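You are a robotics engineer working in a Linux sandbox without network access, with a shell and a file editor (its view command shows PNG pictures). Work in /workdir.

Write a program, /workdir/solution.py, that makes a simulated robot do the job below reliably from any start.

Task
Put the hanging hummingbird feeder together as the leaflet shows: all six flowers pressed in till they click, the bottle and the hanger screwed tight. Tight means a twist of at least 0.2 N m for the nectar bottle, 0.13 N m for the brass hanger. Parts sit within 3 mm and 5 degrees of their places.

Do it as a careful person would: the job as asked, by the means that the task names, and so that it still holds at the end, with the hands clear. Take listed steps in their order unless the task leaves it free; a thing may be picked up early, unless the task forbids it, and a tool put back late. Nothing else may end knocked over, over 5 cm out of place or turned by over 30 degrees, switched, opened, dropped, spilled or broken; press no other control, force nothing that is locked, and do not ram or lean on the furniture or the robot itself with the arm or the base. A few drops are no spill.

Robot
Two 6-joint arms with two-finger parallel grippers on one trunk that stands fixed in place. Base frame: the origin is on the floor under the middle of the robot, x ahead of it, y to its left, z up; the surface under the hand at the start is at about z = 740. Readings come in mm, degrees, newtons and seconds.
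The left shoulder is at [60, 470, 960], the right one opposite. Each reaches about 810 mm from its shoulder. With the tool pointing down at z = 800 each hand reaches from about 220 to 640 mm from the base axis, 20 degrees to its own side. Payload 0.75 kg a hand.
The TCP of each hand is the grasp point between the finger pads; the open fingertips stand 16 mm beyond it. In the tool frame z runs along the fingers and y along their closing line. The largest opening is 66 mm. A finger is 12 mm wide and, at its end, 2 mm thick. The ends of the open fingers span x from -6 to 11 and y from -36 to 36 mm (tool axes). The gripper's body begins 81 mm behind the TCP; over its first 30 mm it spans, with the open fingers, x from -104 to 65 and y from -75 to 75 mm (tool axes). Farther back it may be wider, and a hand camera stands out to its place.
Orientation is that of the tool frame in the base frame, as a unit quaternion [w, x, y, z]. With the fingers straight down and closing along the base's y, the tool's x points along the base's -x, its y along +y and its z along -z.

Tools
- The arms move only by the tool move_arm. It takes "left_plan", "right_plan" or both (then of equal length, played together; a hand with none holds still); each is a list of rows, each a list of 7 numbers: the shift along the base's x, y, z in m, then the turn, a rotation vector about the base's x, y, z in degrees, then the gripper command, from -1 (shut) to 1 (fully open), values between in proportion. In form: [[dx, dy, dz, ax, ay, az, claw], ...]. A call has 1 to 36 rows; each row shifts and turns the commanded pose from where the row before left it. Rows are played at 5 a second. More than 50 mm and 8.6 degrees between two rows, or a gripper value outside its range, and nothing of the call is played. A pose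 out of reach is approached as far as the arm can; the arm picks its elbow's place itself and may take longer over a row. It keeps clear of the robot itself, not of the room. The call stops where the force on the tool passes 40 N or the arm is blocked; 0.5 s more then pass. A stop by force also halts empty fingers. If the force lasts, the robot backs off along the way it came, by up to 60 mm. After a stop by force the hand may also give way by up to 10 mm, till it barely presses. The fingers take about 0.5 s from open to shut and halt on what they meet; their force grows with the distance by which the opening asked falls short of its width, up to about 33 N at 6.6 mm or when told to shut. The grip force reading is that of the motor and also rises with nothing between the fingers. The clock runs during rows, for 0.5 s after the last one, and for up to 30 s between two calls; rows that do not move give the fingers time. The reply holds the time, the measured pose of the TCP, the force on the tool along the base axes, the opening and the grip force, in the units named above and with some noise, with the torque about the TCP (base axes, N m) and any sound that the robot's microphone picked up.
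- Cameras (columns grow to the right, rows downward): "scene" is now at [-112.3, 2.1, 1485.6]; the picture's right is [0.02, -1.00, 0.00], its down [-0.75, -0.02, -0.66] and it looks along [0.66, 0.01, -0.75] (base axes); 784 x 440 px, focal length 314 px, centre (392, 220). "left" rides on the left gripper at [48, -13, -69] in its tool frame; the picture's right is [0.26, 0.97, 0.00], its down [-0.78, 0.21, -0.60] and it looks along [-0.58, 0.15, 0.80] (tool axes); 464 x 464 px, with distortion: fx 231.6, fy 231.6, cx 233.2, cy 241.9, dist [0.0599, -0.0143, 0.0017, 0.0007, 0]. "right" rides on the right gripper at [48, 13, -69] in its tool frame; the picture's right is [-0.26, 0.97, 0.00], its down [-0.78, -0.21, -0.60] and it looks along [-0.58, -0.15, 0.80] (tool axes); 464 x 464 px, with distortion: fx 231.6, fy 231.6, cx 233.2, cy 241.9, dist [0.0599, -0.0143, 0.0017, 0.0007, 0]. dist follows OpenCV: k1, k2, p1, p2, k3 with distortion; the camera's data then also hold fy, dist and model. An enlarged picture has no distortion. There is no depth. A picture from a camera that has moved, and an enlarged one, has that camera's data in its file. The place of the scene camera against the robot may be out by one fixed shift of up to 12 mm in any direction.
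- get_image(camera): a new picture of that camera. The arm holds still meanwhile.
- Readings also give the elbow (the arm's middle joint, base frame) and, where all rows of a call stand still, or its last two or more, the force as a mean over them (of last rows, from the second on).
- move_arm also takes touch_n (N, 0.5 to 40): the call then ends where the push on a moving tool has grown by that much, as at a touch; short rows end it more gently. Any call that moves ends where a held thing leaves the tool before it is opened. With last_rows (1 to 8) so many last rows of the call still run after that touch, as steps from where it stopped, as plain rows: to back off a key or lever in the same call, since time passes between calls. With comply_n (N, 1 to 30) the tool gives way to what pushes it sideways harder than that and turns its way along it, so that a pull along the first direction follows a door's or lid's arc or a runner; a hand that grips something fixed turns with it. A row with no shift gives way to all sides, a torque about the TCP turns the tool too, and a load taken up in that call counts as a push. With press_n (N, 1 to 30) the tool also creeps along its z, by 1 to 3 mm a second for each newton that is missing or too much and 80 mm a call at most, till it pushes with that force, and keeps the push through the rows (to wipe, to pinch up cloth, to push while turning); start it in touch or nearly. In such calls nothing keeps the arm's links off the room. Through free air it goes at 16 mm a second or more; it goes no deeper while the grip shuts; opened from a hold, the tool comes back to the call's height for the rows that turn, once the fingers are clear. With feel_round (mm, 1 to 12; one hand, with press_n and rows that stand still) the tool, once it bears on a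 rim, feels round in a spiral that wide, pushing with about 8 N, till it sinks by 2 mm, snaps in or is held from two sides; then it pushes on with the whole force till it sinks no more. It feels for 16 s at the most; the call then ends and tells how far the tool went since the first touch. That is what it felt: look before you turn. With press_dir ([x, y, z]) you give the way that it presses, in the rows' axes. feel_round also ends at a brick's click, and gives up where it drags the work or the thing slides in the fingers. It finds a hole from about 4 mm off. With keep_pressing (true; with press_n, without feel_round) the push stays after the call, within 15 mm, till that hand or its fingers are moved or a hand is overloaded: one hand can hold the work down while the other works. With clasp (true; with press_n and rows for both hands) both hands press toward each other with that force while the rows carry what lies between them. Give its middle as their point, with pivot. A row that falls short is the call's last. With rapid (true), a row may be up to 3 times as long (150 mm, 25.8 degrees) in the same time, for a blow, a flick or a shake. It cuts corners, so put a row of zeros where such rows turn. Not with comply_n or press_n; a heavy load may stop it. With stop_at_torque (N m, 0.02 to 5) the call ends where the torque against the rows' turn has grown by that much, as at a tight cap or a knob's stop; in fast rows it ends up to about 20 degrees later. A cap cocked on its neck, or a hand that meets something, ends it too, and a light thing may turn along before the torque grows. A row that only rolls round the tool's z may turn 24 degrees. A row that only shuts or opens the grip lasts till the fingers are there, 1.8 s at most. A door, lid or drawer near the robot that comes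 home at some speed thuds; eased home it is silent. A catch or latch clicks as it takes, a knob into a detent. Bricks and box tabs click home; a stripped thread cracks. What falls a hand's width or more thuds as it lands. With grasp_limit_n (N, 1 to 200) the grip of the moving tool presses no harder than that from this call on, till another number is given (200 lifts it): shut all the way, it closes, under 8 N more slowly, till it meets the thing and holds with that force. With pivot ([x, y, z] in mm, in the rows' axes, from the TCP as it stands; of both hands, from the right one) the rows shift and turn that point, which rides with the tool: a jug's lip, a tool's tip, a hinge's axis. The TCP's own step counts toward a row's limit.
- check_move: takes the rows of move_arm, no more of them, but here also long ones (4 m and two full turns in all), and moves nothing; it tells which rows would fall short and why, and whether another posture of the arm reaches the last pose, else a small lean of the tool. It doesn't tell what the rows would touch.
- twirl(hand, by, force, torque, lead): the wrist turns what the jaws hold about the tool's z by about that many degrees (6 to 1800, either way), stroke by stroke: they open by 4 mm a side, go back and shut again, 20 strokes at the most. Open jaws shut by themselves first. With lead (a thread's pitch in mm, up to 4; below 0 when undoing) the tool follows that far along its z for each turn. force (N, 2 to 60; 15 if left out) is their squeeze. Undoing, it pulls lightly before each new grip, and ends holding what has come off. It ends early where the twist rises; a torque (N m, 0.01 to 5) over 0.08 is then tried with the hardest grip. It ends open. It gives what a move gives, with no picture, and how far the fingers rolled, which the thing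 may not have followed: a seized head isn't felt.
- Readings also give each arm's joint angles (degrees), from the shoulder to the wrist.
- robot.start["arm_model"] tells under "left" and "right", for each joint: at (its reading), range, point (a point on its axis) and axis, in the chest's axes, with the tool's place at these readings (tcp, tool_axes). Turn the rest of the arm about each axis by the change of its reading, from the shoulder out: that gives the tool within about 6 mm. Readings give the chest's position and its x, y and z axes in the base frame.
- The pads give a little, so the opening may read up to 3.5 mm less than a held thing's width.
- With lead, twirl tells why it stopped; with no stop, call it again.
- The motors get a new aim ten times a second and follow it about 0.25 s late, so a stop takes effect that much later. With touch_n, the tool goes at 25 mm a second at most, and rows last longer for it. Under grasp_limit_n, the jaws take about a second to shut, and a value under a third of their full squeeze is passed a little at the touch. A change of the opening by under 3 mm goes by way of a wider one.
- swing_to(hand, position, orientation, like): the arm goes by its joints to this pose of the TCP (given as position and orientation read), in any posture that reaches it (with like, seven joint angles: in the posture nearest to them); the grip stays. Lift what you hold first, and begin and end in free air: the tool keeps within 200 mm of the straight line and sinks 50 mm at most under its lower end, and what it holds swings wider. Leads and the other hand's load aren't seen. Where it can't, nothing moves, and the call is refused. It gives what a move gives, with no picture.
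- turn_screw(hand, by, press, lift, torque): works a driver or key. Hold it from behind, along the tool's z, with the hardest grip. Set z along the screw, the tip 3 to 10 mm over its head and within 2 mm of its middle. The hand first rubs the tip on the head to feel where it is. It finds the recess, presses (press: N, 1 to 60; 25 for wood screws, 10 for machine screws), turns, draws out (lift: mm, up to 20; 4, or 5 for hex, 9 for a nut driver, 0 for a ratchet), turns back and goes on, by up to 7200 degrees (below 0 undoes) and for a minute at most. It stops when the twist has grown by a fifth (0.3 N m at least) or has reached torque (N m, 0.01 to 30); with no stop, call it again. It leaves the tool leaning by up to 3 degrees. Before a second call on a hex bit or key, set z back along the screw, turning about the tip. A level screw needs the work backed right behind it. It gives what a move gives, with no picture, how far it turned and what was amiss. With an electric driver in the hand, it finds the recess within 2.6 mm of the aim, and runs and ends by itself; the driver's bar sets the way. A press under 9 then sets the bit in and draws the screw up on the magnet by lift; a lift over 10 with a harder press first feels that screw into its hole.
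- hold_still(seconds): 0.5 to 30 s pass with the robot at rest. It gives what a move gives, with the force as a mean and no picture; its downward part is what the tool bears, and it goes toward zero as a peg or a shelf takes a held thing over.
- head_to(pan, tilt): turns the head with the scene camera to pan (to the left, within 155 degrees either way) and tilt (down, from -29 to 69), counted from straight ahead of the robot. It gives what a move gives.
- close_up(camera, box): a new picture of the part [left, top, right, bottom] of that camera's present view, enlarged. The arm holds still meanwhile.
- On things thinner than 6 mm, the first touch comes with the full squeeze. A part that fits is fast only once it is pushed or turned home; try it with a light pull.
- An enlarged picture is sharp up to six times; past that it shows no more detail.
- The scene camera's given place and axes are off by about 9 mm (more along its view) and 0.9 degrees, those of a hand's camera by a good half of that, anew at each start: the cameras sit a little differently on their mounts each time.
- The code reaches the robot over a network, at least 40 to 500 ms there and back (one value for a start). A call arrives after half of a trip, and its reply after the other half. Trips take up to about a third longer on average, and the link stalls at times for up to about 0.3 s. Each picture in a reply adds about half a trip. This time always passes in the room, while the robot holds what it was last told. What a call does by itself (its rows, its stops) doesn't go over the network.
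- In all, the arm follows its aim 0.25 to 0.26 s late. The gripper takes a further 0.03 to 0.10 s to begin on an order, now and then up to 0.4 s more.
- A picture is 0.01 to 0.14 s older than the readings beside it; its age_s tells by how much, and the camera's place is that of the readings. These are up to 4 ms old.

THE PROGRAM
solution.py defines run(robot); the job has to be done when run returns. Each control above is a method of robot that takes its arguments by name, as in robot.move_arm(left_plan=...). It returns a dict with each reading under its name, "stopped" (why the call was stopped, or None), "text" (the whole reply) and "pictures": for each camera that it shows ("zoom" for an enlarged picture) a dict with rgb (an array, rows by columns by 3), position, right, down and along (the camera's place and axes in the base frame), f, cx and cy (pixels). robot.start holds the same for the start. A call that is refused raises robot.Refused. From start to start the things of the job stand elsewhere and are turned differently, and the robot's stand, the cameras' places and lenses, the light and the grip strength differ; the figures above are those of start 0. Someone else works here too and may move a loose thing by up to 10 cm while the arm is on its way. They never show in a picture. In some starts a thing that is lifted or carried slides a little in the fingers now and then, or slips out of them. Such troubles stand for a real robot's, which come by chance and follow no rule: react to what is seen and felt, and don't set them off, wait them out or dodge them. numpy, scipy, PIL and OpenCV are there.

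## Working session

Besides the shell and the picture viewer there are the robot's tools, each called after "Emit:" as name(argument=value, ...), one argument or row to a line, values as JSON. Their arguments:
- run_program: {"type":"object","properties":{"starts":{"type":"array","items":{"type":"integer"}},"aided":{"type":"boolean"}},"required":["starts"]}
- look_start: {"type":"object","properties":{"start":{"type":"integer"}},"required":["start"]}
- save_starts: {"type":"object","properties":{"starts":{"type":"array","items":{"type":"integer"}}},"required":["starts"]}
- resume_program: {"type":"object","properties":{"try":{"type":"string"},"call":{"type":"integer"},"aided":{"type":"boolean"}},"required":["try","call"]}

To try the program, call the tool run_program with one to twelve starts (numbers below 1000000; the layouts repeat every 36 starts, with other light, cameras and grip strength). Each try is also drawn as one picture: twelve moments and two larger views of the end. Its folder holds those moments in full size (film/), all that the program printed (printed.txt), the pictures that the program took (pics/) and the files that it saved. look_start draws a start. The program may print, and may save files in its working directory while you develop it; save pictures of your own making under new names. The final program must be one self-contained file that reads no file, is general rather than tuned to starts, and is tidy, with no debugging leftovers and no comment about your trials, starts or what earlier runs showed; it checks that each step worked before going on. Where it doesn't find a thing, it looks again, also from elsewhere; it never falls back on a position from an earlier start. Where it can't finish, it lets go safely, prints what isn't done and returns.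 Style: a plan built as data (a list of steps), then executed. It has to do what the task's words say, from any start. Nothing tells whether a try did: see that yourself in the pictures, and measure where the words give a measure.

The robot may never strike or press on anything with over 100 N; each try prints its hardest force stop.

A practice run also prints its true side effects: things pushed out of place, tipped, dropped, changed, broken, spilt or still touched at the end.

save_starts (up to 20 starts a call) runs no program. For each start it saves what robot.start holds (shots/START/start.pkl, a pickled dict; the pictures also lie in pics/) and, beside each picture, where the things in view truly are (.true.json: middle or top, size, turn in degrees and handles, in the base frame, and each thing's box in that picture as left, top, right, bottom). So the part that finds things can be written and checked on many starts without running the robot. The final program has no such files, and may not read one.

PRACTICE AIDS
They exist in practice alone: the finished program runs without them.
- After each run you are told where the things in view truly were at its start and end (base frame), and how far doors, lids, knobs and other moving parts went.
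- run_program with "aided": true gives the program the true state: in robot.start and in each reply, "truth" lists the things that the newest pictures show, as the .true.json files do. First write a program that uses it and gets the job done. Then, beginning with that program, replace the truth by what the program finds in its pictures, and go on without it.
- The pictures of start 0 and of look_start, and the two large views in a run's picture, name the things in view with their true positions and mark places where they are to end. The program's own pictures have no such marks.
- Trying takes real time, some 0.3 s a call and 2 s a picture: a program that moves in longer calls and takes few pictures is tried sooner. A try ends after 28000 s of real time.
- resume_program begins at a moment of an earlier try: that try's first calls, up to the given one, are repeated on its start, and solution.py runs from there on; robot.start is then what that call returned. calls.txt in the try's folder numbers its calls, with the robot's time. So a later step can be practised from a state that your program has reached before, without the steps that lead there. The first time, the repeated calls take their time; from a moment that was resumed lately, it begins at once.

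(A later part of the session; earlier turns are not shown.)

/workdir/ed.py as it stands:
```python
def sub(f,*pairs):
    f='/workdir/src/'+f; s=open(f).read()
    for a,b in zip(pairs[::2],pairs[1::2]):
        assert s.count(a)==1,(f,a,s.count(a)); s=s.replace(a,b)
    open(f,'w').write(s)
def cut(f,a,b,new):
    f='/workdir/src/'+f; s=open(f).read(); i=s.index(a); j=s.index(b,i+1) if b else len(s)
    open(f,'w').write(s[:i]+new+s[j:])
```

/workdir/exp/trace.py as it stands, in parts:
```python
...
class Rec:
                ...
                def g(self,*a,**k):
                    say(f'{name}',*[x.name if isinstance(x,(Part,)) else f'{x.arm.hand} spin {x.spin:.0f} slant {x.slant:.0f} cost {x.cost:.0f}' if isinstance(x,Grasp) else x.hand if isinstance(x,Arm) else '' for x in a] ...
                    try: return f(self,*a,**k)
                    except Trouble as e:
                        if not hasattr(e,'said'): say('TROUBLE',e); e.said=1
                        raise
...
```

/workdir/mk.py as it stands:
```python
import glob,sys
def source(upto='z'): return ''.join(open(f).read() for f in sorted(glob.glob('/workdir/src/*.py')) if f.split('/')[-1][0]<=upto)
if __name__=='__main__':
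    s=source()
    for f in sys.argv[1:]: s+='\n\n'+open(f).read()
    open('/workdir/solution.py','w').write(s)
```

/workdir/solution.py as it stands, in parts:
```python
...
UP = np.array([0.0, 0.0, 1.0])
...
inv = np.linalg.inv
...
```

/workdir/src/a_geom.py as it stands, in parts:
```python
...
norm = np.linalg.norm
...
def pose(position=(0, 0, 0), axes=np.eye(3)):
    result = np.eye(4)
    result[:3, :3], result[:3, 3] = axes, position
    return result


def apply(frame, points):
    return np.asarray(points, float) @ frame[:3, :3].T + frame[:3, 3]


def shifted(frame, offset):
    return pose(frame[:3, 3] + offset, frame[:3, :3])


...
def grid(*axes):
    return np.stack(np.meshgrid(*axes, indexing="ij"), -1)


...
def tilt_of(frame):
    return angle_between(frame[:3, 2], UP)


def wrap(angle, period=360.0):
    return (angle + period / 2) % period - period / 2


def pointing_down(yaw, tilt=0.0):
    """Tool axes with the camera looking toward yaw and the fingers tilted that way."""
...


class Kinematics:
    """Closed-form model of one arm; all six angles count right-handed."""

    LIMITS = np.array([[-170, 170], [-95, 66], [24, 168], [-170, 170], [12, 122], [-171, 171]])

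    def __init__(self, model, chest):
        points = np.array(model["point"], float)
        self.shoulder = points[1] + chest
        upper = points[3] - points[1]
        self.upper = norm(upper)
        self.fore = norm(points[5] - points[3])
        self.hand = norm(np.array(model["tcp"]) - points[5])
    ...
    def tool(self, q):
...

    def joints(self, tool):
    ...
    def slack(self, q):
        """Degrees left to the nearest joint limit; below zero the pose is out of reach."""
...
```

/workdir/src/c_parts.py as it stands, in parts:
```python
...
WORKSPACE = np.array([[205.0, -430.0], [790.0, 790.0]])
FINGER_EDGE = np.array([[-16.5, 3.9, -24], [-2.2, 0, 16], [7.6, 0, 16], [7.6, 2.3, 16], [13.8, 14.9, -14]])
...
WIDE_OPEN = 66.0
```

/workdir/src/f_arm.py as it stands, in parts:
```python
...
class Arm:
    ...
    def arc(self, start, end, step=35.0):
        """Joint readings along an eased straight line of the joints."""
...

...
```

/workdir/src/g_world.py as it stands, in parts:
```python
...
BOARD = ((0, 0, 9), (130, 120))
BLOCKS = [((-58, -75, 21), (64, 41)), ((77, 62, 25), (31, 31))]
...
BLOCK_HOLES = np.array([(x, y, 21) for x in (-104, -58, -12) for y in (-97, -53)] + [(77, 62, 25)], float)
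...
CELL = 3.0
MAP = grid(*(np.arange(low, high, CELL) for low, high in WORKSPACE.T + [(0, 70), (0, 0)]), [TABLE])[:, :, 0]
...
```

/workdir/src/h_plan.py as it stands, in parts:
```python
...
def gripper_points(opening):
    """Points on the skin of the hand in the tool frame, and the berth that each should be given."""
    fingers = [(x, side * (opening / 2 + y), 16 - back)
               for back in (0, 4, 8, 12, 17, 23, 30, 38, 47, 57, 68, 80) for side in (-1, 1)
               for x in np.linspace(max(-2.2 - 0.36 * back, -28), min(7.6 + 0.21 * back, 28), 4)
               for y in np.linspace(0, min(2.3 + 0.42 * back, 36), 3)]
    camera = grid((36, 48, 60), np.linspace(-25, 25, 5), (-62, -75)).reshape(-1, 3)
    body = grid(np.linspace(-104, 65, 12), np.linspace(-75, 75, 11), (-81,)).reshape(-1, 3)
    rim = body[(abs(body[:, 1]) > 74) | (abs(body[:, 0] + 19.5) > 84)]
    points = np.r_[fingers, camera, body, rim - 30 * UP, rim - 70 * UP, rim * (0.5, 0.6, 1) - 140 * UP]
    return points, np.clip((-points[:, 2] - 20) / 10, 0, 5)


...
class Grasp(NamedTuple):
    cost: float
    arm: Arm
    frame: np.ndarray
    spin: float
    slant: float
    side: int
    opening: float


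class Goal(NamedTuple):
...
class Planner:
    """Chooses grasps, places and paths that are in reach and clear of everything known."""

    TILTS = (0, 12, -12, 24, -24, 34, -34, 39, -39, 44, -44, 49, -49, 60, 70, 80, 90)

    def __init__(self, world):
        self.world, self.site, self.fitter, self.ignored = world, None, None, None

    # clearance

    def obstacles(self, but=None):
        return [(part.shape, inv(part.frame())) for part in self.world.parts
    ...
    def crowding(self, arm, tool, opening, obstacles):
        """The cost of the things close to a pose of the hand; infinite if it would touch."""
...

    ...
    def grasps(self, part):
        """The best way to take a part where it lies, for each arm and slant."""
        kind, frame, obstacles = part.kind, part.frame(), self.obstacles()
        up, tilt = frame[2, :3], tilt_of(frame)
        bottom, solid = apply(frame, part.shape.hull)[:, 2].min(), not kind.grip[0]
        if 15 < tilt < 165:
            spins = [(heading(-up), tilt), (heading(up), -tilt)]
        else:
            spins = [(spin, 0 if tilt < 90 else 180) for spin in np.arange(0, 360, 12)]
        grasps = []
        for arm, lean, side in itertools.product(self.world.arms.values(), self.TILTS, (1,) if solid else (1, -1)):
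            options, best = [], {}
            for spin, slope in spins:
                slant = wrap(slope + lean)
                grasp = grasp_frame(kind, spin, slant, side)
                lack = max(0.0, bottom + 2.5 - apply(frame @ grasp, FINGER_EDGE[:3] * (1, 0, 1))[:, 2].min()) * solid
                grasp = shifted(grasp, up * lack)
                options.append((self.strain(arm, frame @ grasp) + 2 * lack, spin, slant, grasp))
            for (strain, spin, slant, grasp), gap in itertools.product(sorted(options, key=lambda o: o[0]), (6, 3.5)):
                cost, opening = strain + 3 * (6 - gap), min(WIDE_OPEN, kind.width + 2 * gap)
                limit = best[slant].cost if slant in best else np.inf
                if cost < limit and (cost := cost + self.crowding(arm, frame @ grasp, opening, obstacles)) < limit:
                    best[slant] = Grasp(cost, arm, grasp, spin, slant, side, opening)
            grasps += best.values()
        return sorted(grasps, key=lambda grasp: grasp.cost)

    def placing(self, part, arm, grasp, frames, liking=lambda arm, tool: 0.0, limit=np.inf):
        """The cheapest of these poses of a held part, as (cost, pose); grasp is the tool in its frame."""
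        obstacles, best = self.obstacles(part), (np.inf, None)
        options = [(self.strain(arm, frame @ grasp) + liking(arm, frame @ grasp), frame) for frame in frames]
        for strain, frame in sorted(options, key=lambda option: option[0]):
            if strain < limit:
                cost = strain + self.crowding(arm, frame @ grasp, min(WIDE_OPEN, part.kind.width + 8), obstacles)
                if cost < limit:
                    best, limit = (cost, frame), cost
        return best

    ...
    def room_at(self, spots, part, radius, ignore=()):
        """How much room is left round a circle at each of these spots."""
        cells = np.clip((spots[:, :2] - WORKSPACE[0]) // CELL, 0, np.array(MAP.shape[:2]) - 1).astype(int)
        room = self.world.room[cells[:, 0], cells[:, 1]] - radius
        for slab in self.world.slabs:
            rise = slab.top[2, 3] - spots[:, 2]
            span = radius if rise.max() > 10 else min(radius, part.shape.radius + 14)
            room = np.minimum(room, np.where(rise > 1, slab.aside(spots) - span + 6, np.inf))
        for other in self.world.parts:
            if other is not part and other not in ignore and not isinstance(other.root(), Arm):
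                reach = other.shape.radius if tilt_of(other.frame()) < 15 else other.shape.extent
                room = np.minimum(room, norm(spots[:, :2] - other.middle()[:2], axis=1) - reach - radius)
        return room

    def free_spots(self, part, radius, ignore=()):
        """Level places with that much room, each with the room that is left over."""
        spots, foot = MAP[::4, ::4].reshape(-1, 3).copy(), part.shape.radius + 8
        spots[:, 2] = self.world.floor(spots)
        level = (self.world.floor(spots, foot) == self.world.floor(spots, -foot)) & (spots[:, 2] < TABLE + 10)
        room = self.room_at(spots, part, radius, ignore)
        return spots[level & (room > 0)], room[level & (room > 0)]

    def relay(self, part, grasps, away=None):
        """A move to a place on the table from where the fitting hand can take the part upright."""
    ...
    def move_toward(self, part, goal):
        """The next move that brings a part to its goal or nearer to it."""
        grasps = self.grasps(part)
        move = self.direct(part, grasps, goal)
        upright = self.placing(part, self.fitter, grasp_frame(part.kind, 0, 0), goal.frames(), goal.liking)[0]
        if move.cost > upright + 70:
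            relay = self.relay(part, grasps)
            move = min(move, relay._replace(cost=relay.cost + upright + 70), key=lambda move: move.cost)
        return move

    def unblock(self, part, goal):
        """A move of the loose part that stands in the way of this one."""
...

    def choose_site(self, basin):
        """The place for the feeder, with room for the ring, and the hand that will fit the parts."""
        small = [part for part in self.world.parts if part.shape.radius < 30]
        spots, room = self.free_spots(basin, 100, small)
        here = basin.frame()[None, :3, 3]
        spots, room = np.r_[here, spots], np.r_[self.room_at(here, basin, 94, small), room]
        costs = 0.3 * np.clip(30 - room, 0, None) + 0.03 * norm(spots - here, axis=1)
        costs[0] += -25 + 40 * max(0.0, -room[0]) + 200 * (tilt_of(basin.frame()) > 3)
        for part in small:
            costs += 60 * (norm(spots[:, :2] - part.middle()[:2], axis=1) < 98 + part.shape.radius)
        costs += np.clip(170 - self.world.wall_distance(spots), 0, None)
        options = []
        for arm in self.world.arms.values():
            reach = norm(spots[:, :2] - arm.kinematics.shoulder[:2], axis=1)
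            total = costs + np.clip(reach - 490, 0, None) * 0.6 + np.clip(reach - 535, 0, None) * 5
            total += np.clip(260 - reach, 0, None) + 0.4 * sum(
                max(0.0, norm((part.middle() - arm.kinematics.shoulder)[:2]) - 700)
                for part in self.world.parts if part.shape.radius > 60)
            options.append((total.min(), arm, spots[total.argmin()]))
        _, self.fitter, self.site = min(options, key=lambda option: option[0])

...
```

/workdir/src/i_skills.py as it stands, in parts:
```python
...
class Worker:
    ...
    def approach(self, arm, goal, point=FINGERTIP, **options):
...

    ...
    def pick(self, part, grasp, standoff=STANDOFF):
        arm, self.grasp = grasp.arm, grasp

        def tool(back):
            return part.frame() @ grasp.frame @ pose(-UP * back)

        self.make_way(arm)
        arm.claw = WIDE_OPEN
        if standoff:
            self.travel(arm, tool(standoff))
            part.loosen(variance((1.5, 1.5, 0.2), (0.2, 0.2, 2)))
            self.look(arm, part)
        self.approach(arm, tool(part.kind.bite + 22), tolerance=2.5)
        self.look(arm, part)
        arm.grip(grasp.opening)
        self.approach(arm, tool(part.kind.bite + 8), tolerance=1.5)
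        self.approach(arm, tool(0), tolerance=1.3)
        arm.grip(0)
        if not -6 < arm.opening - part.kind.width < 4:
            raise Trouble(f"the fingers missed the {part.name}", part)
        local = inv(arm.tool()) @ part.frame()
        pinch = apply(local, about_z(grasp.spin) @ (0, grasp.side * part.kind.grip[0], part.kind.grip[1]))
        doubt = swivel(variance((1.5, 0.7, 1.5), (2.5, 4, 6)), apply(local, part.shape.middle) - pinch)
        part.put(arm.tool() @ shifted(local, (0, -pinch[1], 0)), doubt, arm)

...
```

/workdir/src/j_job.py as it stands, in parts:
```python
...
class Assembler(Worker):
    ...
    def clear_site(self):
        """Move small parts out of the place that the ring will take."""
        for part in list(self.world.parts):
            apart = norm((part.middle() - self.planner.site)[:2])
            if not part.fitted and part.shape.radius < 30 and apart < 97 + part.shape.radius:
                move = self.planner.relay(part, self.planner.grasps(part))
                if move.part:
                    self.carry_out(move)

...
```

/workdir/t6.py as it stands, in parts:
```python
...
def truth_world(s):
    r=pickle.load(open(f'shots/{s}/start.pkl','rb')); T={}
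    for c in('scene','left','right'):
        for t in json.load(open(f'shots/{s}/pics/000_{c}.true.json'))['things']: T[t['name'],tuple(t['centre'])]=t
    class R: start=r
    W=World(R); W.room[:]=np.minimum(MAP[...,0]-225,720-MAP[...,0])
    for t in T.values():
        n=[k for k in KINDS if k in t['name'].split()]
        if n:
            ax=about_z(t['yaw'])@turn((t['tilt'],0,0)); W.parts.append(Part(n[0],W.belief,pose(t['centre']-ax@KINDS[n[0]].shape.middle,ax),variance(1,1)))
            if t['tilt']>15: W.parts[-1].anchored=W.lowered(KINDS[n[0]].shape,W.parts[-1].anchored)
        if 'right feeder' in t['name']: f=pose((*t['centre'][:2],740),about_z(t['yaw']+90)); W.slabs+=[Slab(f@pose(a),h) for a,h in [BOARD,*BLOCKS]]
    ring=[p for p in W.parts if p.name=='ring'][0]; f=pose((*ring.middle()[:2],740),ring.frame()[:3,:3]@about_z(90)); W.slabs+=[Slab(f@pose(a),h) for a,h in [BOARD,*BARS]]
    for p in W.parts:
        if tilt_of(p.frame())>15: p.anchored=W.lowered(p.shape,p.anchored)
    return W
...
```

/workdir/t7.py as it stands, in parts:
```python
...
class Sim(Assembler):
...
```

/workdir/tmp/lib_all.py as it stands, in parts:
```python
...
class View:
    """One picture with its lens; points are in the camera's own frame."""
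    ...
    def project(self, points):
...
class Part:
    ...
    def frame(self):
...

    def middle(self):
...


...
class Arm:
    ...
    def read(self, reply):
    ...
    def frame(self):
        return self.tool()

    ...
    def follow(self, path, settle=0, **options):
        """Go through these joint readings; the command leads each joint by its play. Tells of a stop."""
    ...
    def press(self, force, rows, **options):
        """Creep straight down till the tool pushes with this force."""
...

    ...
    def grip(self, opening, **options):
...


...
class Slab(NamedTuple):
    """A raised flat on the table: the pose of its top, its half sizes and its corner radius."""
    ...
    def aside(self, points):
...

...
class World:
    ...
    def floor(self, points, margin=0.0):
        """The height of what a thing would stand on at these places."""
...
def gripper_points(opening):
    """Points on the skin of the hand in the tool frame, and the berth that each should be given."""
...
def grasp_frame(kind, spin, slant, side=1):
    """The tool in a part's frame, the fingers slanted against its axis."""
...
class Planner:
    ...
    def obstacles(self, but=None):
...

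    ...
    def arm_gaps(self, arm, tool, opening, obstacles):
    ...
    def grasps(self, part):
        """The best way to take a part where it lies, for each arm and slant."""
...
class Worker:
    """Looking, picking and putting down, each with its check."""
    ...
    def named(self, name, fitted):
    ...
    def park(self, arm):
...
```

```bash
            tight = self.stroke(part, thread, stroke * 0.7 + 1.5 > thread.turns)
            part.loosen(variance(1.0, 2.0))
            self.turned_along(base)
            self.look(arm, part)
            height = self.height(part, step)
            if height > step.entry - 0.5:
                raise Trouble(f"the thread of the {part.name} does not take")
            arm.press(1, 4)
            self.release(part, base)
            if tight:
                return self.confirm(part, step, arm)
            seat = step.seat @ pose(UP * height, about_z(heading(part.local()[:3, 0])))
            part.put(base.frame() @ seat, variance((0.5, 0.5, 1.5), (0.5, 0.5, 8)), base)
            self.regrip(part, step, arm)
        raise Trouble(f"the {part.name} does not come tight")

    def stroke(self, part, thread, may_be_home):
        """Turn a held screw as far as the wrist goes; true once it bears the full twist."""
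        arm = part.carrier
        stopped = arm.twist(part.middle(), 125 - arm.q[5], 8, 3, 0.11)
        if not (stopped or may_be_home or arm.torque() > 0.08):
            return False
        arm.press(thread.press, 5)
        arm.twist(part.middle(), 165 - arm.q[5] if stopped is None else min(60, 165 - arm.q[5]), 2.5,
                  thread.press, thread.torque)
        return arm.torque() > 0.8 * thread.torque

    def turned_along(self, base):
        """Allow for the whole feeder having been dragged and turned."""
        base.root().loosen(variance((4, 4, 0.5), (0.5, 0.5, 5)))
        for part in self.world.parts:
            if part.fitted and part.name in ("ring", "cover"):
                part.loosen(variance(0.2, (0.1, 0.1, 20)))

    def regrip(self, part, step, arm):
        """Wind the wrist back and take hold again."""
        self.check(arm, arm.follow(arm.arc(arm.q, np.r_[arm.q[:5], -155]), settle=1))
        self.look(arm, part)
        spin = heading(-(inv(part.frame()) @ arm.tool())[:3, 0])
        opening = min(WIDE_OPEN, part.kind.width + 12)
        self.pick(part, Grasp(0, arm, grasp_frame(part.kind, spin, 0), spin, 0, 1, opening), standoff=0)

    # running the plan

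    def recover(self, trouble):
        """Free the hands and take a fresh look at everything."""
        for part in trouble.args[1:]:
            if part in self.world.parts and not part.carrier and not part.fitted:
                self.world.refuted.append((part.kind, part.frame()))
                self.world.parts.remove(part)
        self.let_go()
        self.survey()

    def do(self, step):
        trouble = Trouble("")
        for attempt in range(self.ATTEMPTS):
            try:
                if attempt:
                    self.recover(trouble)
                if not self.world.parts:
                    self.survey()
                getattr(self, step.action)(step)
                return True
            except (Trouble, self.robot.Refused) as error:
                trouble = Trouble(*error.args)
                print(f"{step.part} onto {step.onto}:", error.args[0])
        return False

    def work(self, plan):
        """Do the steps in order; gives those that are left."""
        left = list(itertools.dropwhile(self.do, plan))
        with contextlib.suppress(Trouble):
            self.let_go()
            for arm in self.arms:
                self.park(arm)
        return left


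def run(robot):
    left = Assembler(robot).work(PLAN)
    if left:
        print("Not done:", ", ".join(f"{step.part} onto {step.onto}" for step in left))
    else:
        print("The feeder is put together.")
''')
EOF
cat > t7.py <<'EOF'
# plan-level simulation: parts are teleported
from t6 import *
class Sim(Assembler):
    def __init__(s,W): s.world=W; s.planner=Planner(W); s.arms=list(W.arms.values()); s.o=[]
    def carry_out(s,m):
        g=m.grasp; p=m.part; s.g=g
        if m.stop is None: s.o.append(f'{p.name[:3]}:{g.arm.hand[0]}{g.slant:.0f}({m.cost:.0f})'); p.put(g.arm.tool()@inv(g.frame),variance(1,1),g.arm)
        else:
            s.o.append(f'{p.name[:3].upper()}:{g.arm.hand[0]}{g.slant:.0f}({g.cost:.0f})>{norm(m.stop[:2,3]-s.planner.fitter.kinematics.shoulder[:2]):.0f}'+(f'/{tilt_of(m.stop):.0f}' if tilt_of(m.stop)>1 else '')); s.set_down(p,m.stop)
    def set_down(s,p,f): p.put(s.world.lowered(p.shape,pose(f[:3,3],swing(f[:3,2],UP)@f[:3,:3])),variance(1,1))
    def fit(s,st):
        s.planner.site=s.base(st).frame()[:3,3]
        if st.onto=='basin' and not st.thread: s.clear_site()
        p=s.fetch(st.part,s.goal(st)); p.put(s.base(st).frame()@st.seat,variance(1,1),s.base(st)); p.fitted=True
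    slip_on=click_in=screw_on=fit
if __name__=='__main__':
  for s in map(int,sys.argv[1:]):
    W=truth_world(s); W.boards=[]; S=Sim(W); t0=time.time(); b=S.named('basin',False)[0].middle()[:2].round()
    try:
        for st in PLAN: getattr(S,st.action)(st)
    except Trouble as e: S.o.append('!!! '+str(e))
    print(s,b,S.planner.fitter.hand[0],S.planner.site[:2].round(),*S.o,f'{time.time()-t0:.0f}s',flush=True)
EOF
python3 -c "import dv"; (python3 t7.py 0 1 2 3 4 5 6 7 8 9 > tmp/a.txt 2>&1 & sleep 2; python3 t7.py 10 11 12 13 14 15 16 17 18 19 > tmp/b.txt 2>&1; wait); cat tmp/a.txt tmp/b.txt
```

```text
0 [573. 163.] l [469. 194.] bas:l12(17) rin:l0(3) cov:l0(18) flo:l0(4) flo:l-24(53) FLO:r-34(30)>474 flo:l0(6) FLO:r12(6)>464 flo:l0(6) FLO:r0(1)>516 flo:l0(5) FLO:r0(1)>516 flo:l0(4) BOT:r0(6)>484 bot:l0(12) MOA:r-34(34)>450 moa:l0(1) !!! the hanger is out of reach 39s
1 [554. 301.] l [554. 301.] rin:l0(3) cov:l0(11) flo:l0(9) flo:l0(9) flo:l-24(65) FLO:r0(2)>483 flo:l0(3) FLO:r34(34)>488 flo:l0(3) FLO:r0(1)>483 flo:l0(5) BOT:l49(31)>400 bot:l0(11) MOA:r0(8)>483 moa:l0(2) HAN:l-24(33)>430 han:l0(11) 34s
2 [492. 288.] l [492. 288.] rin:l0(3) cov:l0(8) flo:l0(6) flo:l0(5) FLO:r0(1)>483 flo:l0(3) FLO:r12(12)>473 flo:l0(3) FLO:r0(1)>483 flo:l0(5) BOT:l0(7)>505 FLO:l34(20)>417 flo:l0(8) bot:l0(11) moa:l24(47) HAN:l-24(26)>488 han:l0(12) 40s
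3 [429. 295.] l [429. 295.] rin:l0(3) cov:l0(8) flo:l0(6) flo:l0(5) flo:l0(5) flo:l0(9) flo:l-24(41) FLO:r12(6)>484 flo:l0(6) BOT:r0(5)>490 bot:l0(12) moa:l34(63) HAN:r72(19)>470/24 han:l0(11) 31s
4 [432. 295.] l [432. 295.] rin:l0(3) cov:l0(8) flo:l0(8) flo:l12(28) FLO:r39(72)>454 flo:l0(5) FLO:r12(6)>484 flo:l0(4) FLO:r34(14)>464 flo:l0(3) FLO:r24(15)>483 flo:l0(4) BOT:r0(4)>491 bot:l0(12) moa:l0(3) HAN:l24(24)>484 han:l0(11) 51s
5 [418. 384.] l [418. 384.] rin:l0(3) cov:l0(8) flo:l0(4) flo:l0(14) flo:l0(6) flo:l0(12) FLO:r12(5)>480 flo:l0(7) FLO:r12(5)>480 flo:l0(5) bot:l0(11) moa:l0(1) HAN:l-34(33)>485 han:l0(12) 27s
6 [335. 188.] l [335. 188.] rin:l0(3) cov:l0(10) FLO:r-39(52)>462 flo:l0(3) FLO:r24(26)>462 flo:l0(5) FLO:r0(1)>543 flo:l0(7) FLO:r0(1)>543 flo:l0(7) FLO:r12(6)>473 flo:l0(5) BOT:l0(5)>485 FLO:l34(25)>489 flo:l0(4) bot:l0(12) MOA:r-34(29)>559 moa:l0(7) han:l0(24) 42s
7 [403. 221.] l [403. 221.] rin:l0(3) cov:l0(14) flo:l0(6) flo:l0(8) flo:l0(10) FLO:r12(5)>495 flo:l0(4) FLO:r8(25)>495 flo:l0(3) FLO:r0(2)>495 flo:l0(4) BOT:l34(18)>437 bot:l0(12) moa:l-12(34) HAN:r39(42)>501 han:l0(13) 37s
8 [432. 111.] l [432. 111.] rin:l0(3) COV:r0(8)>726 COV:r0(8)>726 COV:r0(8)>726 COV:r0(8)>726 COV:r0(8)>726 COV:r0(8)>726 !!! the cover is out of reach 20s
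9 [338. 168.] l [361. 182.] bas:l0(1) rin:l0(3) cov:l-24(60) flo:l0(4) flo:l12(30) flo:l24(52) FLO:r34(25)>537 flo:l0(6) FLO:r12(5)>537 flo:l0(5) FLO:r12(5)>537 flo:l0(4) BOT:r0(5)>612 BOT:l12(10)>302 bot:l0(13) moa:l0(4) han:l0(39) 31s
10 [285. 280.] l [361. 278.] bas:l0(0) rin:l0(3) cov:l0(10) flo:l0(3) flo:l0(5) flo:l0(6) flo:l12(30) flo:l-24(53) !!! the flower is out of reach 39s
11 [321. 236.] l [321. 236.] rin:l0(3) cov:l0(8) flo:l0(17) flo:l-12(37) flo:l-24(52) FLO:r0(15)>495 flo:l0(3) FLO:r0(2)>495 flo:l0(4) FLO:r0(1)>495 flo:l0(5) BOT:r34(15)>527 bot:l0(12) moa:l0(11) HAN:l-67(23)>507/24 han:l0(13) 29s
12 [397. 337.] l [397. 337.] rin:l0(3) cov:l0(8) flo:l0(4) FLO:l47(2)>479 flo:l0(4) flo:l-24(52) flo:l24(53) flo:l-24(52) FLO:r24(8)>460 flo:l0(4) !!! the bottle is out of reach 25s
13 [404. 212.] l [404. 212.] rin:l0(3) cov:l0(15) FLO:r0(3)>537 flo:l0(5) FLO:r24(41)>453 flo:l0(7) FLO:r24(19)>453 flo:l0(5) FLO:r0(1)>537 flo:l0(5) FLO:r0(1)>537 flo:l0(3) FLO:r0(3)>537 flo:l0(4) BOT:r0(6)>570 bot:l0(14) moa:l12(30) HAN:r0(5)>543 han:l0(15) 39s
14 [621. 143.] l [445. 170.] bas:l24(36) rin:l0(3) cov:l12(43) flo:l0(16) flo:l-24(53) FLO:r0(1)>500 flo:l0(6) FLO:r24(16)>489 flo:l-24(49) FLO:r24(8)>489 flo:l-24(48) FLO:r0(1)>489 flo:l0(19) bot:l0(12) MOA:r12(12)>453 moa:l0(1) HAN:r-34(36)>453 han:l0(12) 50s
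15 [436. 331.] l [436. 331.] rin:l0(3) cov:l0(8) flo:l0(6) flo:l-24(47) flo:l0(10) flo:l-24(49) flo:l-12(36) flo:l-24(52) bot:l0(14) moa:l12(31) han:l0(30) 23s
16 [540. 202.] l [469. 206.] bas:l0(2) rin:l0(3) cov:l12(43) flo:l0(3) flo:l0(4) flo:l0(8) FLO:r0(1)>516 flo:l0(7) FLO:r0(1)>489 flo:l0(5) FLO:r24(9)>483 flo:l0(4) BOT:r39(25)>463 bot:l0(13) MOA:r0(1)>516 moa:l0(2) HAN:r12(21)>463 han:l0(13) 32s
17 [591. 186.] l [469. 206.] bas:l12(18) rin:l0(3) cov:l-24(60) FLO:l39(49)>349 flo:l0(5) FLO:r0(2)>489 flo:l0(6) FLO:r34(30)>489 flo:l0(6) FLO:r0(2)>489 flo:l0(5) FLO:r24(21)>489 flo:l0(4) FLO:r12(6)>489 flo:l0(3) bot:l0(11) moa:l0(1) HAN:r0(4)>468 han:l0(12) 41s
18 [509. 345.] l [509. 345.] rin:l0(3) cov:l0(8) flo:l0(3) flo:l-12(22) flo:l0(8) flo:l0(14) flo:l-24(54) FLO:l39(33)>485 flo:l0(4) bot:l0(12) moa:l24(48) HAN:r0(10)>490 han:l0(12) 31s
19 [338. 319.] l [338. 319.] rin:l0(3) cov:l0(8) flo:l0(5) flo:l0(6) flo:l0(11) flo:l12(35) flo:l-24(61) flo:l-24(54) bot:l0(13) MOA:r12(8)>473 moa:l0(1) HAN:r24(26)>470 han:l0(12) 26s
```

```bash
cd /workdir && df -h . | tail -1 && cat > t9.py <<'EOF'
from t7 import *
for s,name in ((0,'hanger'),(10,'flower'),(12,'bottle'),(8,'cover')):
    W=truth_world(s); W.boards=[]; S=Sim(W); P=S.planner
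    try:
        for st in PLAN: getattr(S,st.action)(st)
    except Trouble as e: pass
    p=S.named(name,False)[0]; G=P.grasps(p)
    print(s,name,p.middle().round(),tilt_of(p.frame()),p.frame()[:3,2],[(g.arm.hand[0],round(g.slant),round(g.cost)) for g in G])
    print('  ',[(q.name[:3],q.middle()[:2].round().tolist()) for q in W.parts if q.carrier is None],[(b.top[:3,3].round().tolist()) for b in W.slabs[:3]])
    if not G:
        for a in W.arms.values():
            for lean in (0,24,34,39,44,49,-34,-39,-44,-49):
                o=[]
                for spin in range(0,360,6):
                    t=p.frame()@grasp_frame(p.kind,spin,lean)
                    if a.slack(t)>-3: g=P.arm_gaps(a,t,p.kind.width+7,P.obstacles()); o.append((min(g.min(),a.slack(t)-2),a.slack(t),a.slack(shifted(t,25*UP)),g.argmin(),g.min()))
                if o: print('   ',a.hand,lean,np.round(max(o),1))
EOF
python3 t9.py
```

```text
/dev/vda        252G  2.1G   80G   3% /
0 hanger [675. -80. 761.] 0.0 [0. 0. 1.] []
   [('bas', [469.0, 194.0]), ('han', [675.0, -80.0])] [[460.0, -105.0, 749.0], [402.0, -180.0, 761.0], [537.0, -43.0, 765.0]]
    right 49 [-4.4 -2.4  0.9  3.  -2.8]
    right -49 [-24.4  -2.4   0.9   3.  -24.4]
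10 flower [437. 110. 758.] 0.0 [0. 0. 1.] []
   [('bas', [361.0, 278.0]), ('moa', [398.0, 22.0]), ('flo', [437.0, 110.0]), ('bot', [498.0, 409.0]), ('han', [353.0, -186.0])] [[360.0, 45.0, 749.0], [302.0, -30.0, 761.0], [437.0, 107.0, 765.0]]
    left 0 [-4.3 19.6 22.1  5.  -4.3]
    left 24 [-7.5 26.4 29.1  5.  -7.5]
    left 34 [-8.3 25.3 28.5  5.  -8.3]
    left 39 [-8.7 24.7 28.   5.  -8.7]
    left 44 [-8.9 25.4 27.   5.  -8.9]
    left 49 [-9.  25.3 25.4  5.  -9. ]
    left -34 [-7.6 25.2 28.4  5.  -7.6]
    left -39 [-7.8 24.6 27.9  5.  -7.8]
    left -44 [-7.9 25.2 27.1  5.  -7.9]
    left -49 [-8.  13.1 16.3  5.  -8. ]
    right 34 [-8.3  3.3  5.9  5.  -8.3]
    right 39 [-8.7  6.   8.7  5.  -8.7]
    right 44 [-8.9  7.   9.4  5.  -8.9]
    right 49 [-9.   6.7  8.   5.  -9. ]
    right -34 [-7.6  3.6  6.   5.  -7.6]
    right -39 [-7.8  6.1  8.8  5.  -7.8]
    right -44 [-7.9  0.3  3.2  5.  -7.9]
    right -49 [-10.2   1.1   4.2   3.  -10.2]
12 bottle [501. 264. 769.] 89.99999999999999 [0.12 0.99 0.  ] []
   [('bas', [397.0, 337.0]), ('moa', [487.0, 13.0]), ('bot', [501.0, 264.0]), ('han', [335.0, -111.0])] [[394.0, 56.0, 749.0], [331.0, -15.0, 761.0], [475.0, 112.0, 765.0]]
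    left 0 [-41.    0.3   4.5   0.  -41. ]
    left 24 [-36.1  14.1  17.8   0.  -36.1]
    left 34 [-14.5  18.9  22.5   0.  -14.5]
    left 39 [-6.7 21.  24.5 10.  -6.7]
    left 44 [-2.5 20.8 24.1 10.  -2.5]
    left 49 [ 3.5 19.6 22.7 15.   3.5]
    left -34 [ 0.4 15.4 18.9 10.   0.4]
    left -39 [ 3.5 14.6 17.9 14.   3.5]
    left -44 [ 3.5 15.7 18.9 14.   3.5]
    left -49 [ 3.5 16.6 19.7 13.   3.5]
8 cover [ 409. -166.  758.] 0.0 [0. 0. 1.] [('r', 0, 8), ('r', -12, 18), ('r', 12, 20), ('r', -24, 30)]
   [('bas', [432.0, 111.0]), ('cov', [409.0, -166.0]), ('moa', [518.0, -246.0]), ('flo', [618.0, -248.0]), ('flo', [326.0, -346.0]), ('flo', [297.0, 33.0]), ('flo', [393.0, -351.0]), ('flo', [467.0, -340.0]), ('flo', [302.0, -240.0]), ('bot', [628.0, -137.0]), ('han', [416.0, -25.0])] [[460.0, -205.0, 749.0], [402.0, -280.0, 761.0], [537.0, -143.0, 765.0]]
```

```bash
cd /workdir && ls runs/021_start5/film runs/013_start5/film | head -40; python3 -c "
import cv2,glob
for f in sorted(glob.glob('runs/013_start5/film/*')): print(f[-20:],cv2.imread(f).shape)" | tail -4
```

```text
runs/013_start5/film:
00_0s.png
01_10s.png
02_26s.png
03_44s.png
04_62s.png
05_74s.png
06_82s.png
07_99s.png
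08_110s.png
09_125s.png
10_133s.png
11_146s.png

runs/021_start5/film:
00_388s.png
01_410s.png
02_410s.png
03_434s.png
04_458s.png
05_458s.png
06_485s.png
07_485s.png
08_516s.png
09_545s.png
10_545s.png
11_567s.png
rt5/film/08_110s.png (400, 640, 3)
rt5/film/09_125s.png (400, 640, 3)
rt5/film/10_133s.png (400, 640, 3)
rt5/film/11_146s.png (400, 640, 3)
```

View /workdir/runs/021_start5/film.png

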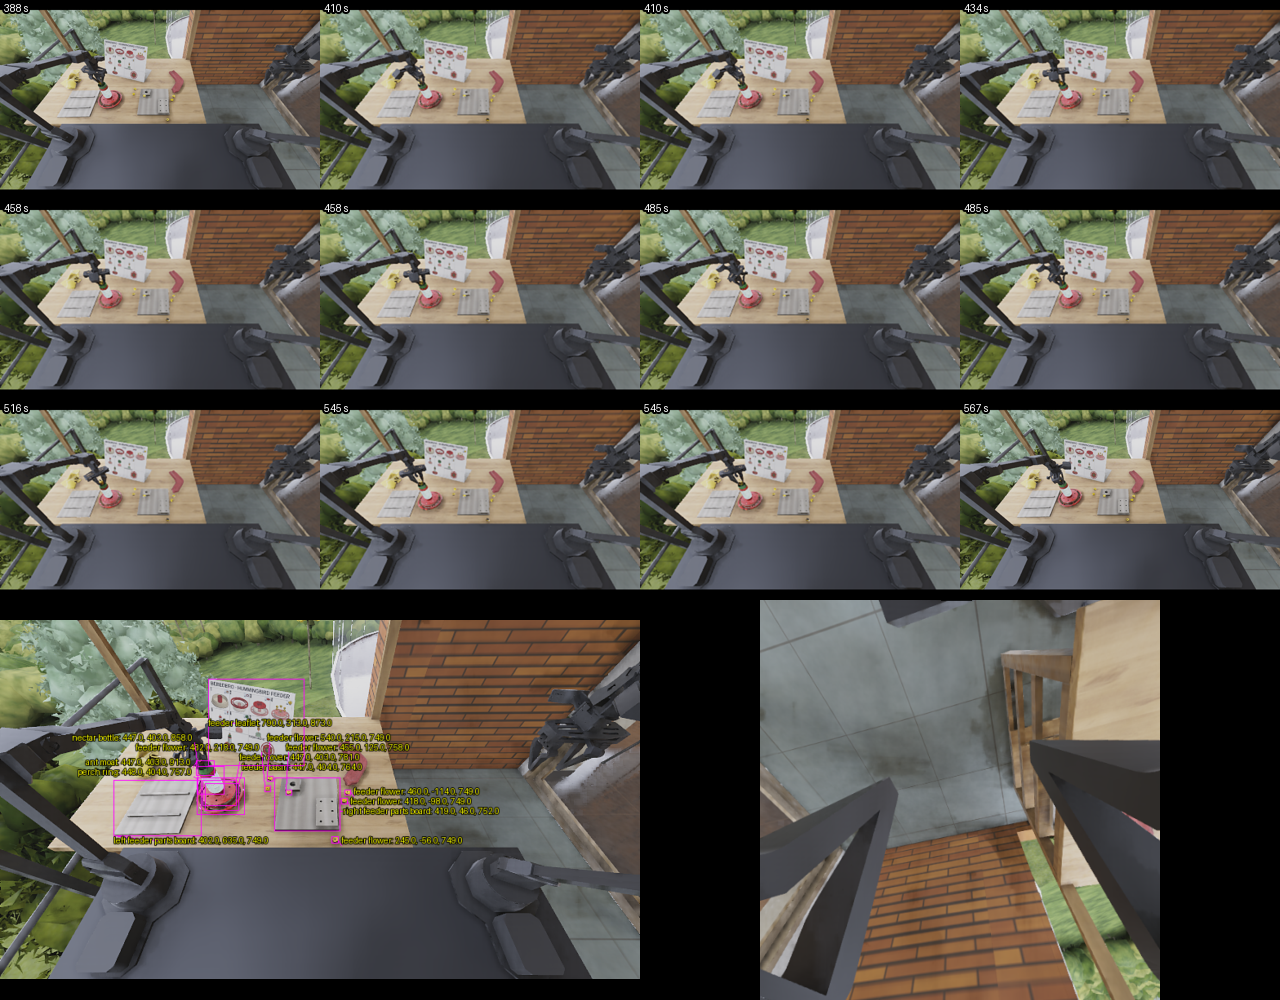

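```bash
cd /workdir && cat > exp/x10.py <<'EOF'
def run(robot):
    w=Worker(robot); a=w.arms[0]; w.park(w.arms[1]); robot.head_to(pan=0,tilt=40); ims=[]
    for yaw in (-90,):
        a.follow(a.arc(a.q,a.joints(pose((420,60,1000),pointing_down(yaw,30)))),settle=3)
        v=View(robot.get_image(camera='scene')['pictures']['scene'],'scene'); c=v.project(apply(inv(v.reported)@a.tool(),-UP*80))
        v=View(robot.close_up(camera='scene',box=[c[0]-140,c[1]-80,c[0]+140,c[1]+77])['pictures']['zoom'],'scene')
        im=v.rgb.astype(np.uint8)[:,:,::-1].copy(); im=(255*(im/255)**.6).astype(np.uint8)
        for p,col in ((gripper_points(66)[0],(0,0,255)),(a.mount[None,:3,3],(0,255,0))):
            for u in v.project(apply(inv(v.reported)@a.tool(),p)): cv2.circle(im,tuple(u.round().astype(int)),1+3*(len(p)==1),col,-1)
        ims.append(im)
    cv2.imwrite('side.png',np.vstack(ims))
EOF
python3 mk.py exp/x10.py
```

```text
(no output)
```

Emit:
run_program(
  starts=[0],
  aided=true,
)

```text
start 0: the program ran to its end; ended at 11 s after 5 calls; force stops 0; side effects: none; picture: runs/022_start0/film.png
truly, at the start (base frame, mm): feeder basin middle [573.0, 163.0, 764.0], turned 83.0 degrees; perch ring middle [468.0, 419.0, 763.0], turned -66.0 degrees; feeder cover middle [384.0, 26.0, 757.0], turned 88.0 degrees; ant moat middle [673.0, -162.0, 753.0], turned 109.0 degrees; feeder flower middle [368.0, 146.0, 749.0], turned 33.0 degrees; feeder flower middle [331.0, -237.0, 749.0], turned -9.0 degrees; feeder flower middle [427.0, -122.0, 758.0], turned -4.0 degrees; feeder flower middle [288.0, -191.0, 749.0], turned -166.0 degrees; feeder flower middle [427.0, -78.0, 758.0], turned 158.0 degrees; feeder flower middle [453.0, -271.0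, 749.0], turned -78.0 degrees; nectar bottle middle [511.0, -120.0, 830.0], turned -3.0 degrees; brass hanger middle [675.0, -80.0, 761.0], turned -23.0 degrees; right feeder parts board middle [460.0, -105.0, 752.0], turned -90.0 degrees
truly, at the end (base frame, mm): feeder basin middle [573.0, 163.0, 764.0], turned 83.0 degrees; perch ring middle [468.0, 419.0, 763.0], turned -66.0 degrees; feeder cover middle [384.0, 26.0, 757.0], turned 88.0 degrees; ant moat middle [673.0, -162.0, 753.0], turned 109.0 degrees; feeder flower middle [368.0, 146.0, 749.0], turned 33.0 degrees; feeder flower middle [331.0, -237.0, 749.0], turned -9.0 degrees; feeder flower middle [427.0, -122.0, 758.0], turned -4.0 degrees; feeder flower middle [288.0, -191.0, 749.0], turned -166.0 degrees; feeder flower middle [427.0, -78.0, 758.0], turned 158.0 degrees; feeder flower middle [453.0, -271.0, 749.0], turned -78.0 degrees; nectar bottle middle [511.0, -120.0, 830.0], turned -3.0 degrees; brass hanger middle [675.0, -80.0, 761.0], turned -23.0 degrees; right feeder parts board middle [460.0, -105.0, 752.0], turned -90.0 degrees; left feeder parts board middle [468.0, 419.0, 749.0], turned -66.0 degrees
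```

View /workdir/runs/022_start0/side.png

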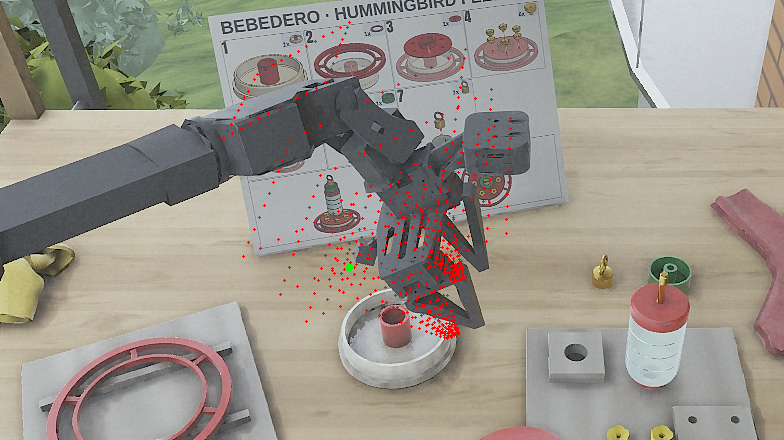

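```bash
cd /workdir && python3 - <<'EOF'
from ed import *
sub('a_geom.py','[24, 168]','[21, 168]')
cut('h_plan.py','    camera = grid((36','    return points, np.clip','''    camera = [(x, y, z) for x, z in ((38, -76), (47, -69), (56, -63), (65, -75), (65, -95)) for y in range(-28, 29, 14)]
    rail = grid(np.linspace(-38, 38, 5), np.linspace(-75, 75, 11), (-81, -115)).reshape(-1, 3)
    bracket = grid(np.linspace(-104, -50, 4), np.linspace(-36, 36, 5), (-81, -115, -150)).reshape(-1, 3)
    wrist = grid((-45, 0, 45), (-45, 0, 45), (-150, -185, -220)).reshape(-1, 3)
    points = np.r_[fingers, camera, rail, bracket, wrist]
''')
sub('h_plan.py','''    side: int
    opening: float
''','''    side: int
    opening: float
    sunk: float = 0.0  # how far the fingertips have to go into a hole
''','44, -44, 49, -49, 60,','44, -44, 49, -49, 54, 60,')
cut('h_plan.py','        grasps = []\n        for arm, lean','    def placing(','''        hull = apply(frame, part.shape.hull)
        rim, grasps = float(self.world.floor(part.middle()[None], 14)[0]), []
        in_hole = any((hole.aside(hull) < 3).all() for hole in self.world.holes)
        for arm, lean, side in itertools.product(self.world.arms.values(), self.TILTS, (1,) if solid else (1, -1)):
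            options, best = [], {}
            for (spin, slope), higher in itertools.product(spins, (0, 0.8 * kind.bite)[:1 + solid * (abs(lean) > 30)]):
                slant = wrap(slope + lean)
                grasp = grasp_frame(kind, spin, slant, side)
                tip = apply(frame @ grasp, FINGER_EDGE[:3] * (1, 0, 1))[:, 2].min()
                lack = max(higher, hull[:, 2].min() + 2.5 - tip) * solid
                grasp, sunk = shifted(grasp, up * lack), max(0.0, rim + 1 - tip - lack) * in_hole
                options.append((self.strain(arm, frame @ grasp) + 3 * lack + 5 * sunk, spin, slant, grasp, sunk))
            options.sort(key=lambda option: option[0])
            for (strain, spin, slant, grasp, sunk), gap in itertools.product(options, (6, 3.5)):
                cost, opening = strain + 3 * (6 - gap), min(WIDE_OPEN, kind.width + 2 * gap)
                limit, tool = best[slant].cost if slant in best else np.inf, shifted(frame @ grasp, UP * sunk)
                if cost < limit and (cost := cost + self.crowding(arm, tool, opening, obstacles)) < limit:
                    best[slant] = Grasp(cost, arm, grasp, spin, slant, side, opening, sunk)
            grasps += best.values()
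        return sorted(grasps, key=lambda grasp: grasp.cost)

''')
sub('h_plan.py','''        up, tilt = frame[2, :3], tilt_of(frame)
        bottom, solid = apply(frame, part.shape.hull)[:, 2].min(), not kind.grip[0]
''','''        up, tilt, solid = frame[2, :3], tilt_of(frame), not kind.grip[0]
''','''            relay = self.relay(part, grasps)
            move = min(move, relay._replace(cost=relay.cost + upright + 70), key=lambda move: move.cost)
''','''            relay = self.relay(part, grasps)
            if relay.cost + upright + 70 < move.cost:
                before, after = (norm(at[:2, 3] - self.fitter.kinematics.shoulder[:2]) for at in (part.frame(), relay.stop))
                return relay if after < max(575, before - 40) or tilt_of(part.frame()) > 15 else move
''','''        cells = np.clip((spots[:, :2] - WORKSPACE[0]) // CELL, 0, np.array(MAP.shape[:2]) - 1).astype(int)
        room = self.world.room[cells[:, 0], cells[:, 1]] - radius
''','''        room = np.full(len(spots), np.inf)
''','''        room = self.room_at(spots, part, radius, ignore)
''','''        room = np.minimum(self.room_at(spots, part, radius, ignore), self.world.room[::4, ::4].ravel() - radius)
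''','''            costs += 60 * (norm(spots[:, :2] - part.middle()[:2], axis=1) < 98 + part.shape.radius)
''','''            costs += 60 * self.in_the_way(part, spots)
''','''    def choose_site(self''','''    def in_the_way(self, part, sites):
        """Whether a small part would be under the ring at these sites, or too near it to be taken."""
        hull = apply(part.frame(), part.shape.hull[::5])
        return norm(sites[:, None, :2] - hull[:, :2], axis=2).min(1) < 97 + 30 * (tilt_of(part.frame()) > 60)

    def choose_site(self''')
sub('j_job.py','''            apart = norm((part.middle() - self.planner.site)[:2])
            if not part.fitted and part.shape.radius < 30 and apart < 97 + part.shape.radius:
''','''            if not part.fitted and part.shape.radius < 30 and self.planner.in_the_way(part, self.planner.site[None]):
''')
sub('i_skills.py','''        self.approach(arm, tool(0), tolerance=1.3)
''','''        self.approach(arm, shifted(tool(0), UP * grasp.sunk), tolerance=1.3)
        if grasp.sunk:
            for opening in (part.kind.width + 6, part.kind.width + 2):
                arm.grip(opening)
                arm.press(2, 4)
''')
s=open('t6.py').read()
s=s.replace("for a,h in [BOARD,*BLOCKS]]\n","for a,h in [BOARD,*BLOCKS]]; W.holes=[Slab(f@pose((x,y,9)),(0,0),r) for (x,y,_),r in zip(BLOCK_HOLES,[8]*6+[17])]\n")
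open('t6.py','w').write(s)
EOF
python3 -c "import dv"; (python3 t7.py 0 2 6 8 9 > tmp/a.txt 2>&1 & sleep 2; python3 t7.py 10 11 12 17 4 > tmp/b.txt 2>&1; wait); cat tmp/a.txt tmp/b.txt | sed 's/ flo:l0([0-9]*)/ f/g'
```

```text
0 [573. 163.] l [469. 194.] bas:l12(17) rin:l0(3) cov:l0(18) f flo:l-24(53) FLO:r-34(18)>474 f FLO:r12(6)>464 f FLO:r0(1)>516 f FLO:r0(1)>516 f BOT:r0(6)>484 bot:l0(12) MOA:r-34(34)>450 moa:l0(1) !!! the hanger is out of reach 51s
2 [492. 288.] l [492. 288.] rin:l0(3) cov:l0(8) f f FLO:r0(1)>483 f FLO:r12(12)>473 f FLO:r0(1)>483 f BOT:l0(7)>505 FLO:l34(20)>417 f bot:l0(11) moa:l24(47) HAN:l-24(26)>488 han:l0(12) 61s
6 [335. 188.] l [335. 188.] rin:l0(3) cov:l0(10) FLO:r-34(44)>462 f FLO:l34(25)>490 f flo:r-24(87) FLO:r0(1)>543 f FLO:r0(1)>543 f FLO:r12(6)>473 f bot:l0(12) MOA:r-34(29)>559 moa:l0(7) han:l0(24) 53s
8 [432. 111.] l [432. 111.] rin:l0(3) cov:r-34(68) f FLO:r0(1)>489 f FLO:r0(1)>489 f FLO:r0(2)>489 f FLO:r0(3)>489 f flo:r24(50) BOT:r24(17)>560 bot:l0(12) moa:r34(53) HAN:r0(14)>489 han:l0(11) 58s
9 [338. 168.] l [361. 182.] bas:l0(1) rin:l0(3) cov:l-24(60) f flo:l12(30) flo:l24(52) FLO:r34(25)>537 f FLO:r12(5)>537 f FLO:r12(5)>537 f BOT:r0(5)>612 BOT:l12(10)>302 bot:l0(13) moa:l0(2) han:l0(39) 63s
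10 [285. 280.] l [285. 280.] rin:l0(4) cov:l0(10) f f f f flo:l12(28) flo:l-24(50) bot:l0(11) moa:l0(8) HAN:r0(4)>468 han:l0(13) 38s
11 [321. 236.] l [321. 236.] rin:l0(3) cov:l0(8) f flo:l-12(37) flo:l-24(52) FLO:r0(15)>495 f FLO:r0(2)>495 f FLO:r0(1)>495 f BOT:r34(15)>527 bot:l0(12) moa:l0(11) HAN:l-57(25)>507/12 han:l0(13) 56s
12 [397. 337.] l [361. 362.] bas:l0(0) rin:l0(3) cov:l0(8) f FLO:l47(2)>471 f flo:l-24(52) flo:l24(53) flo:l-24(51) FLO:r24(8)>460 f BOT:l-66(14)>451 bot:l0(11) moa:l12(28) HAN:r0(4)>468 han:l0(11) 44s
17 [591. 186.] l [469. 206.] bas:l12(18) rin:l0(3) cov:l12(43) FLO:l39(44)>349 f FLO:r0(2)>489 f FLO:r34(30)>489 f FLO:r0(2)>489 f FLO:r24(21)>489 f FLO:r12(6)>489 f bot:l0(11) moa:l0(1) HAN:r0(4)>468 han:l0(12) 65s
4 [432. 295.] l [432. 295.] rin:l0(3) cov:l0(8) f flo:l12(28) FLO:r-24(40)>484 f FLO:r12(6)>484 f FLO:r-24(10)>484 f FLO:r24(15)>483 f BOT:r0(4)>491 bot:l0(12) moa:l0(3) HAN:l24(26)>484 han:l0(11) 68s
```

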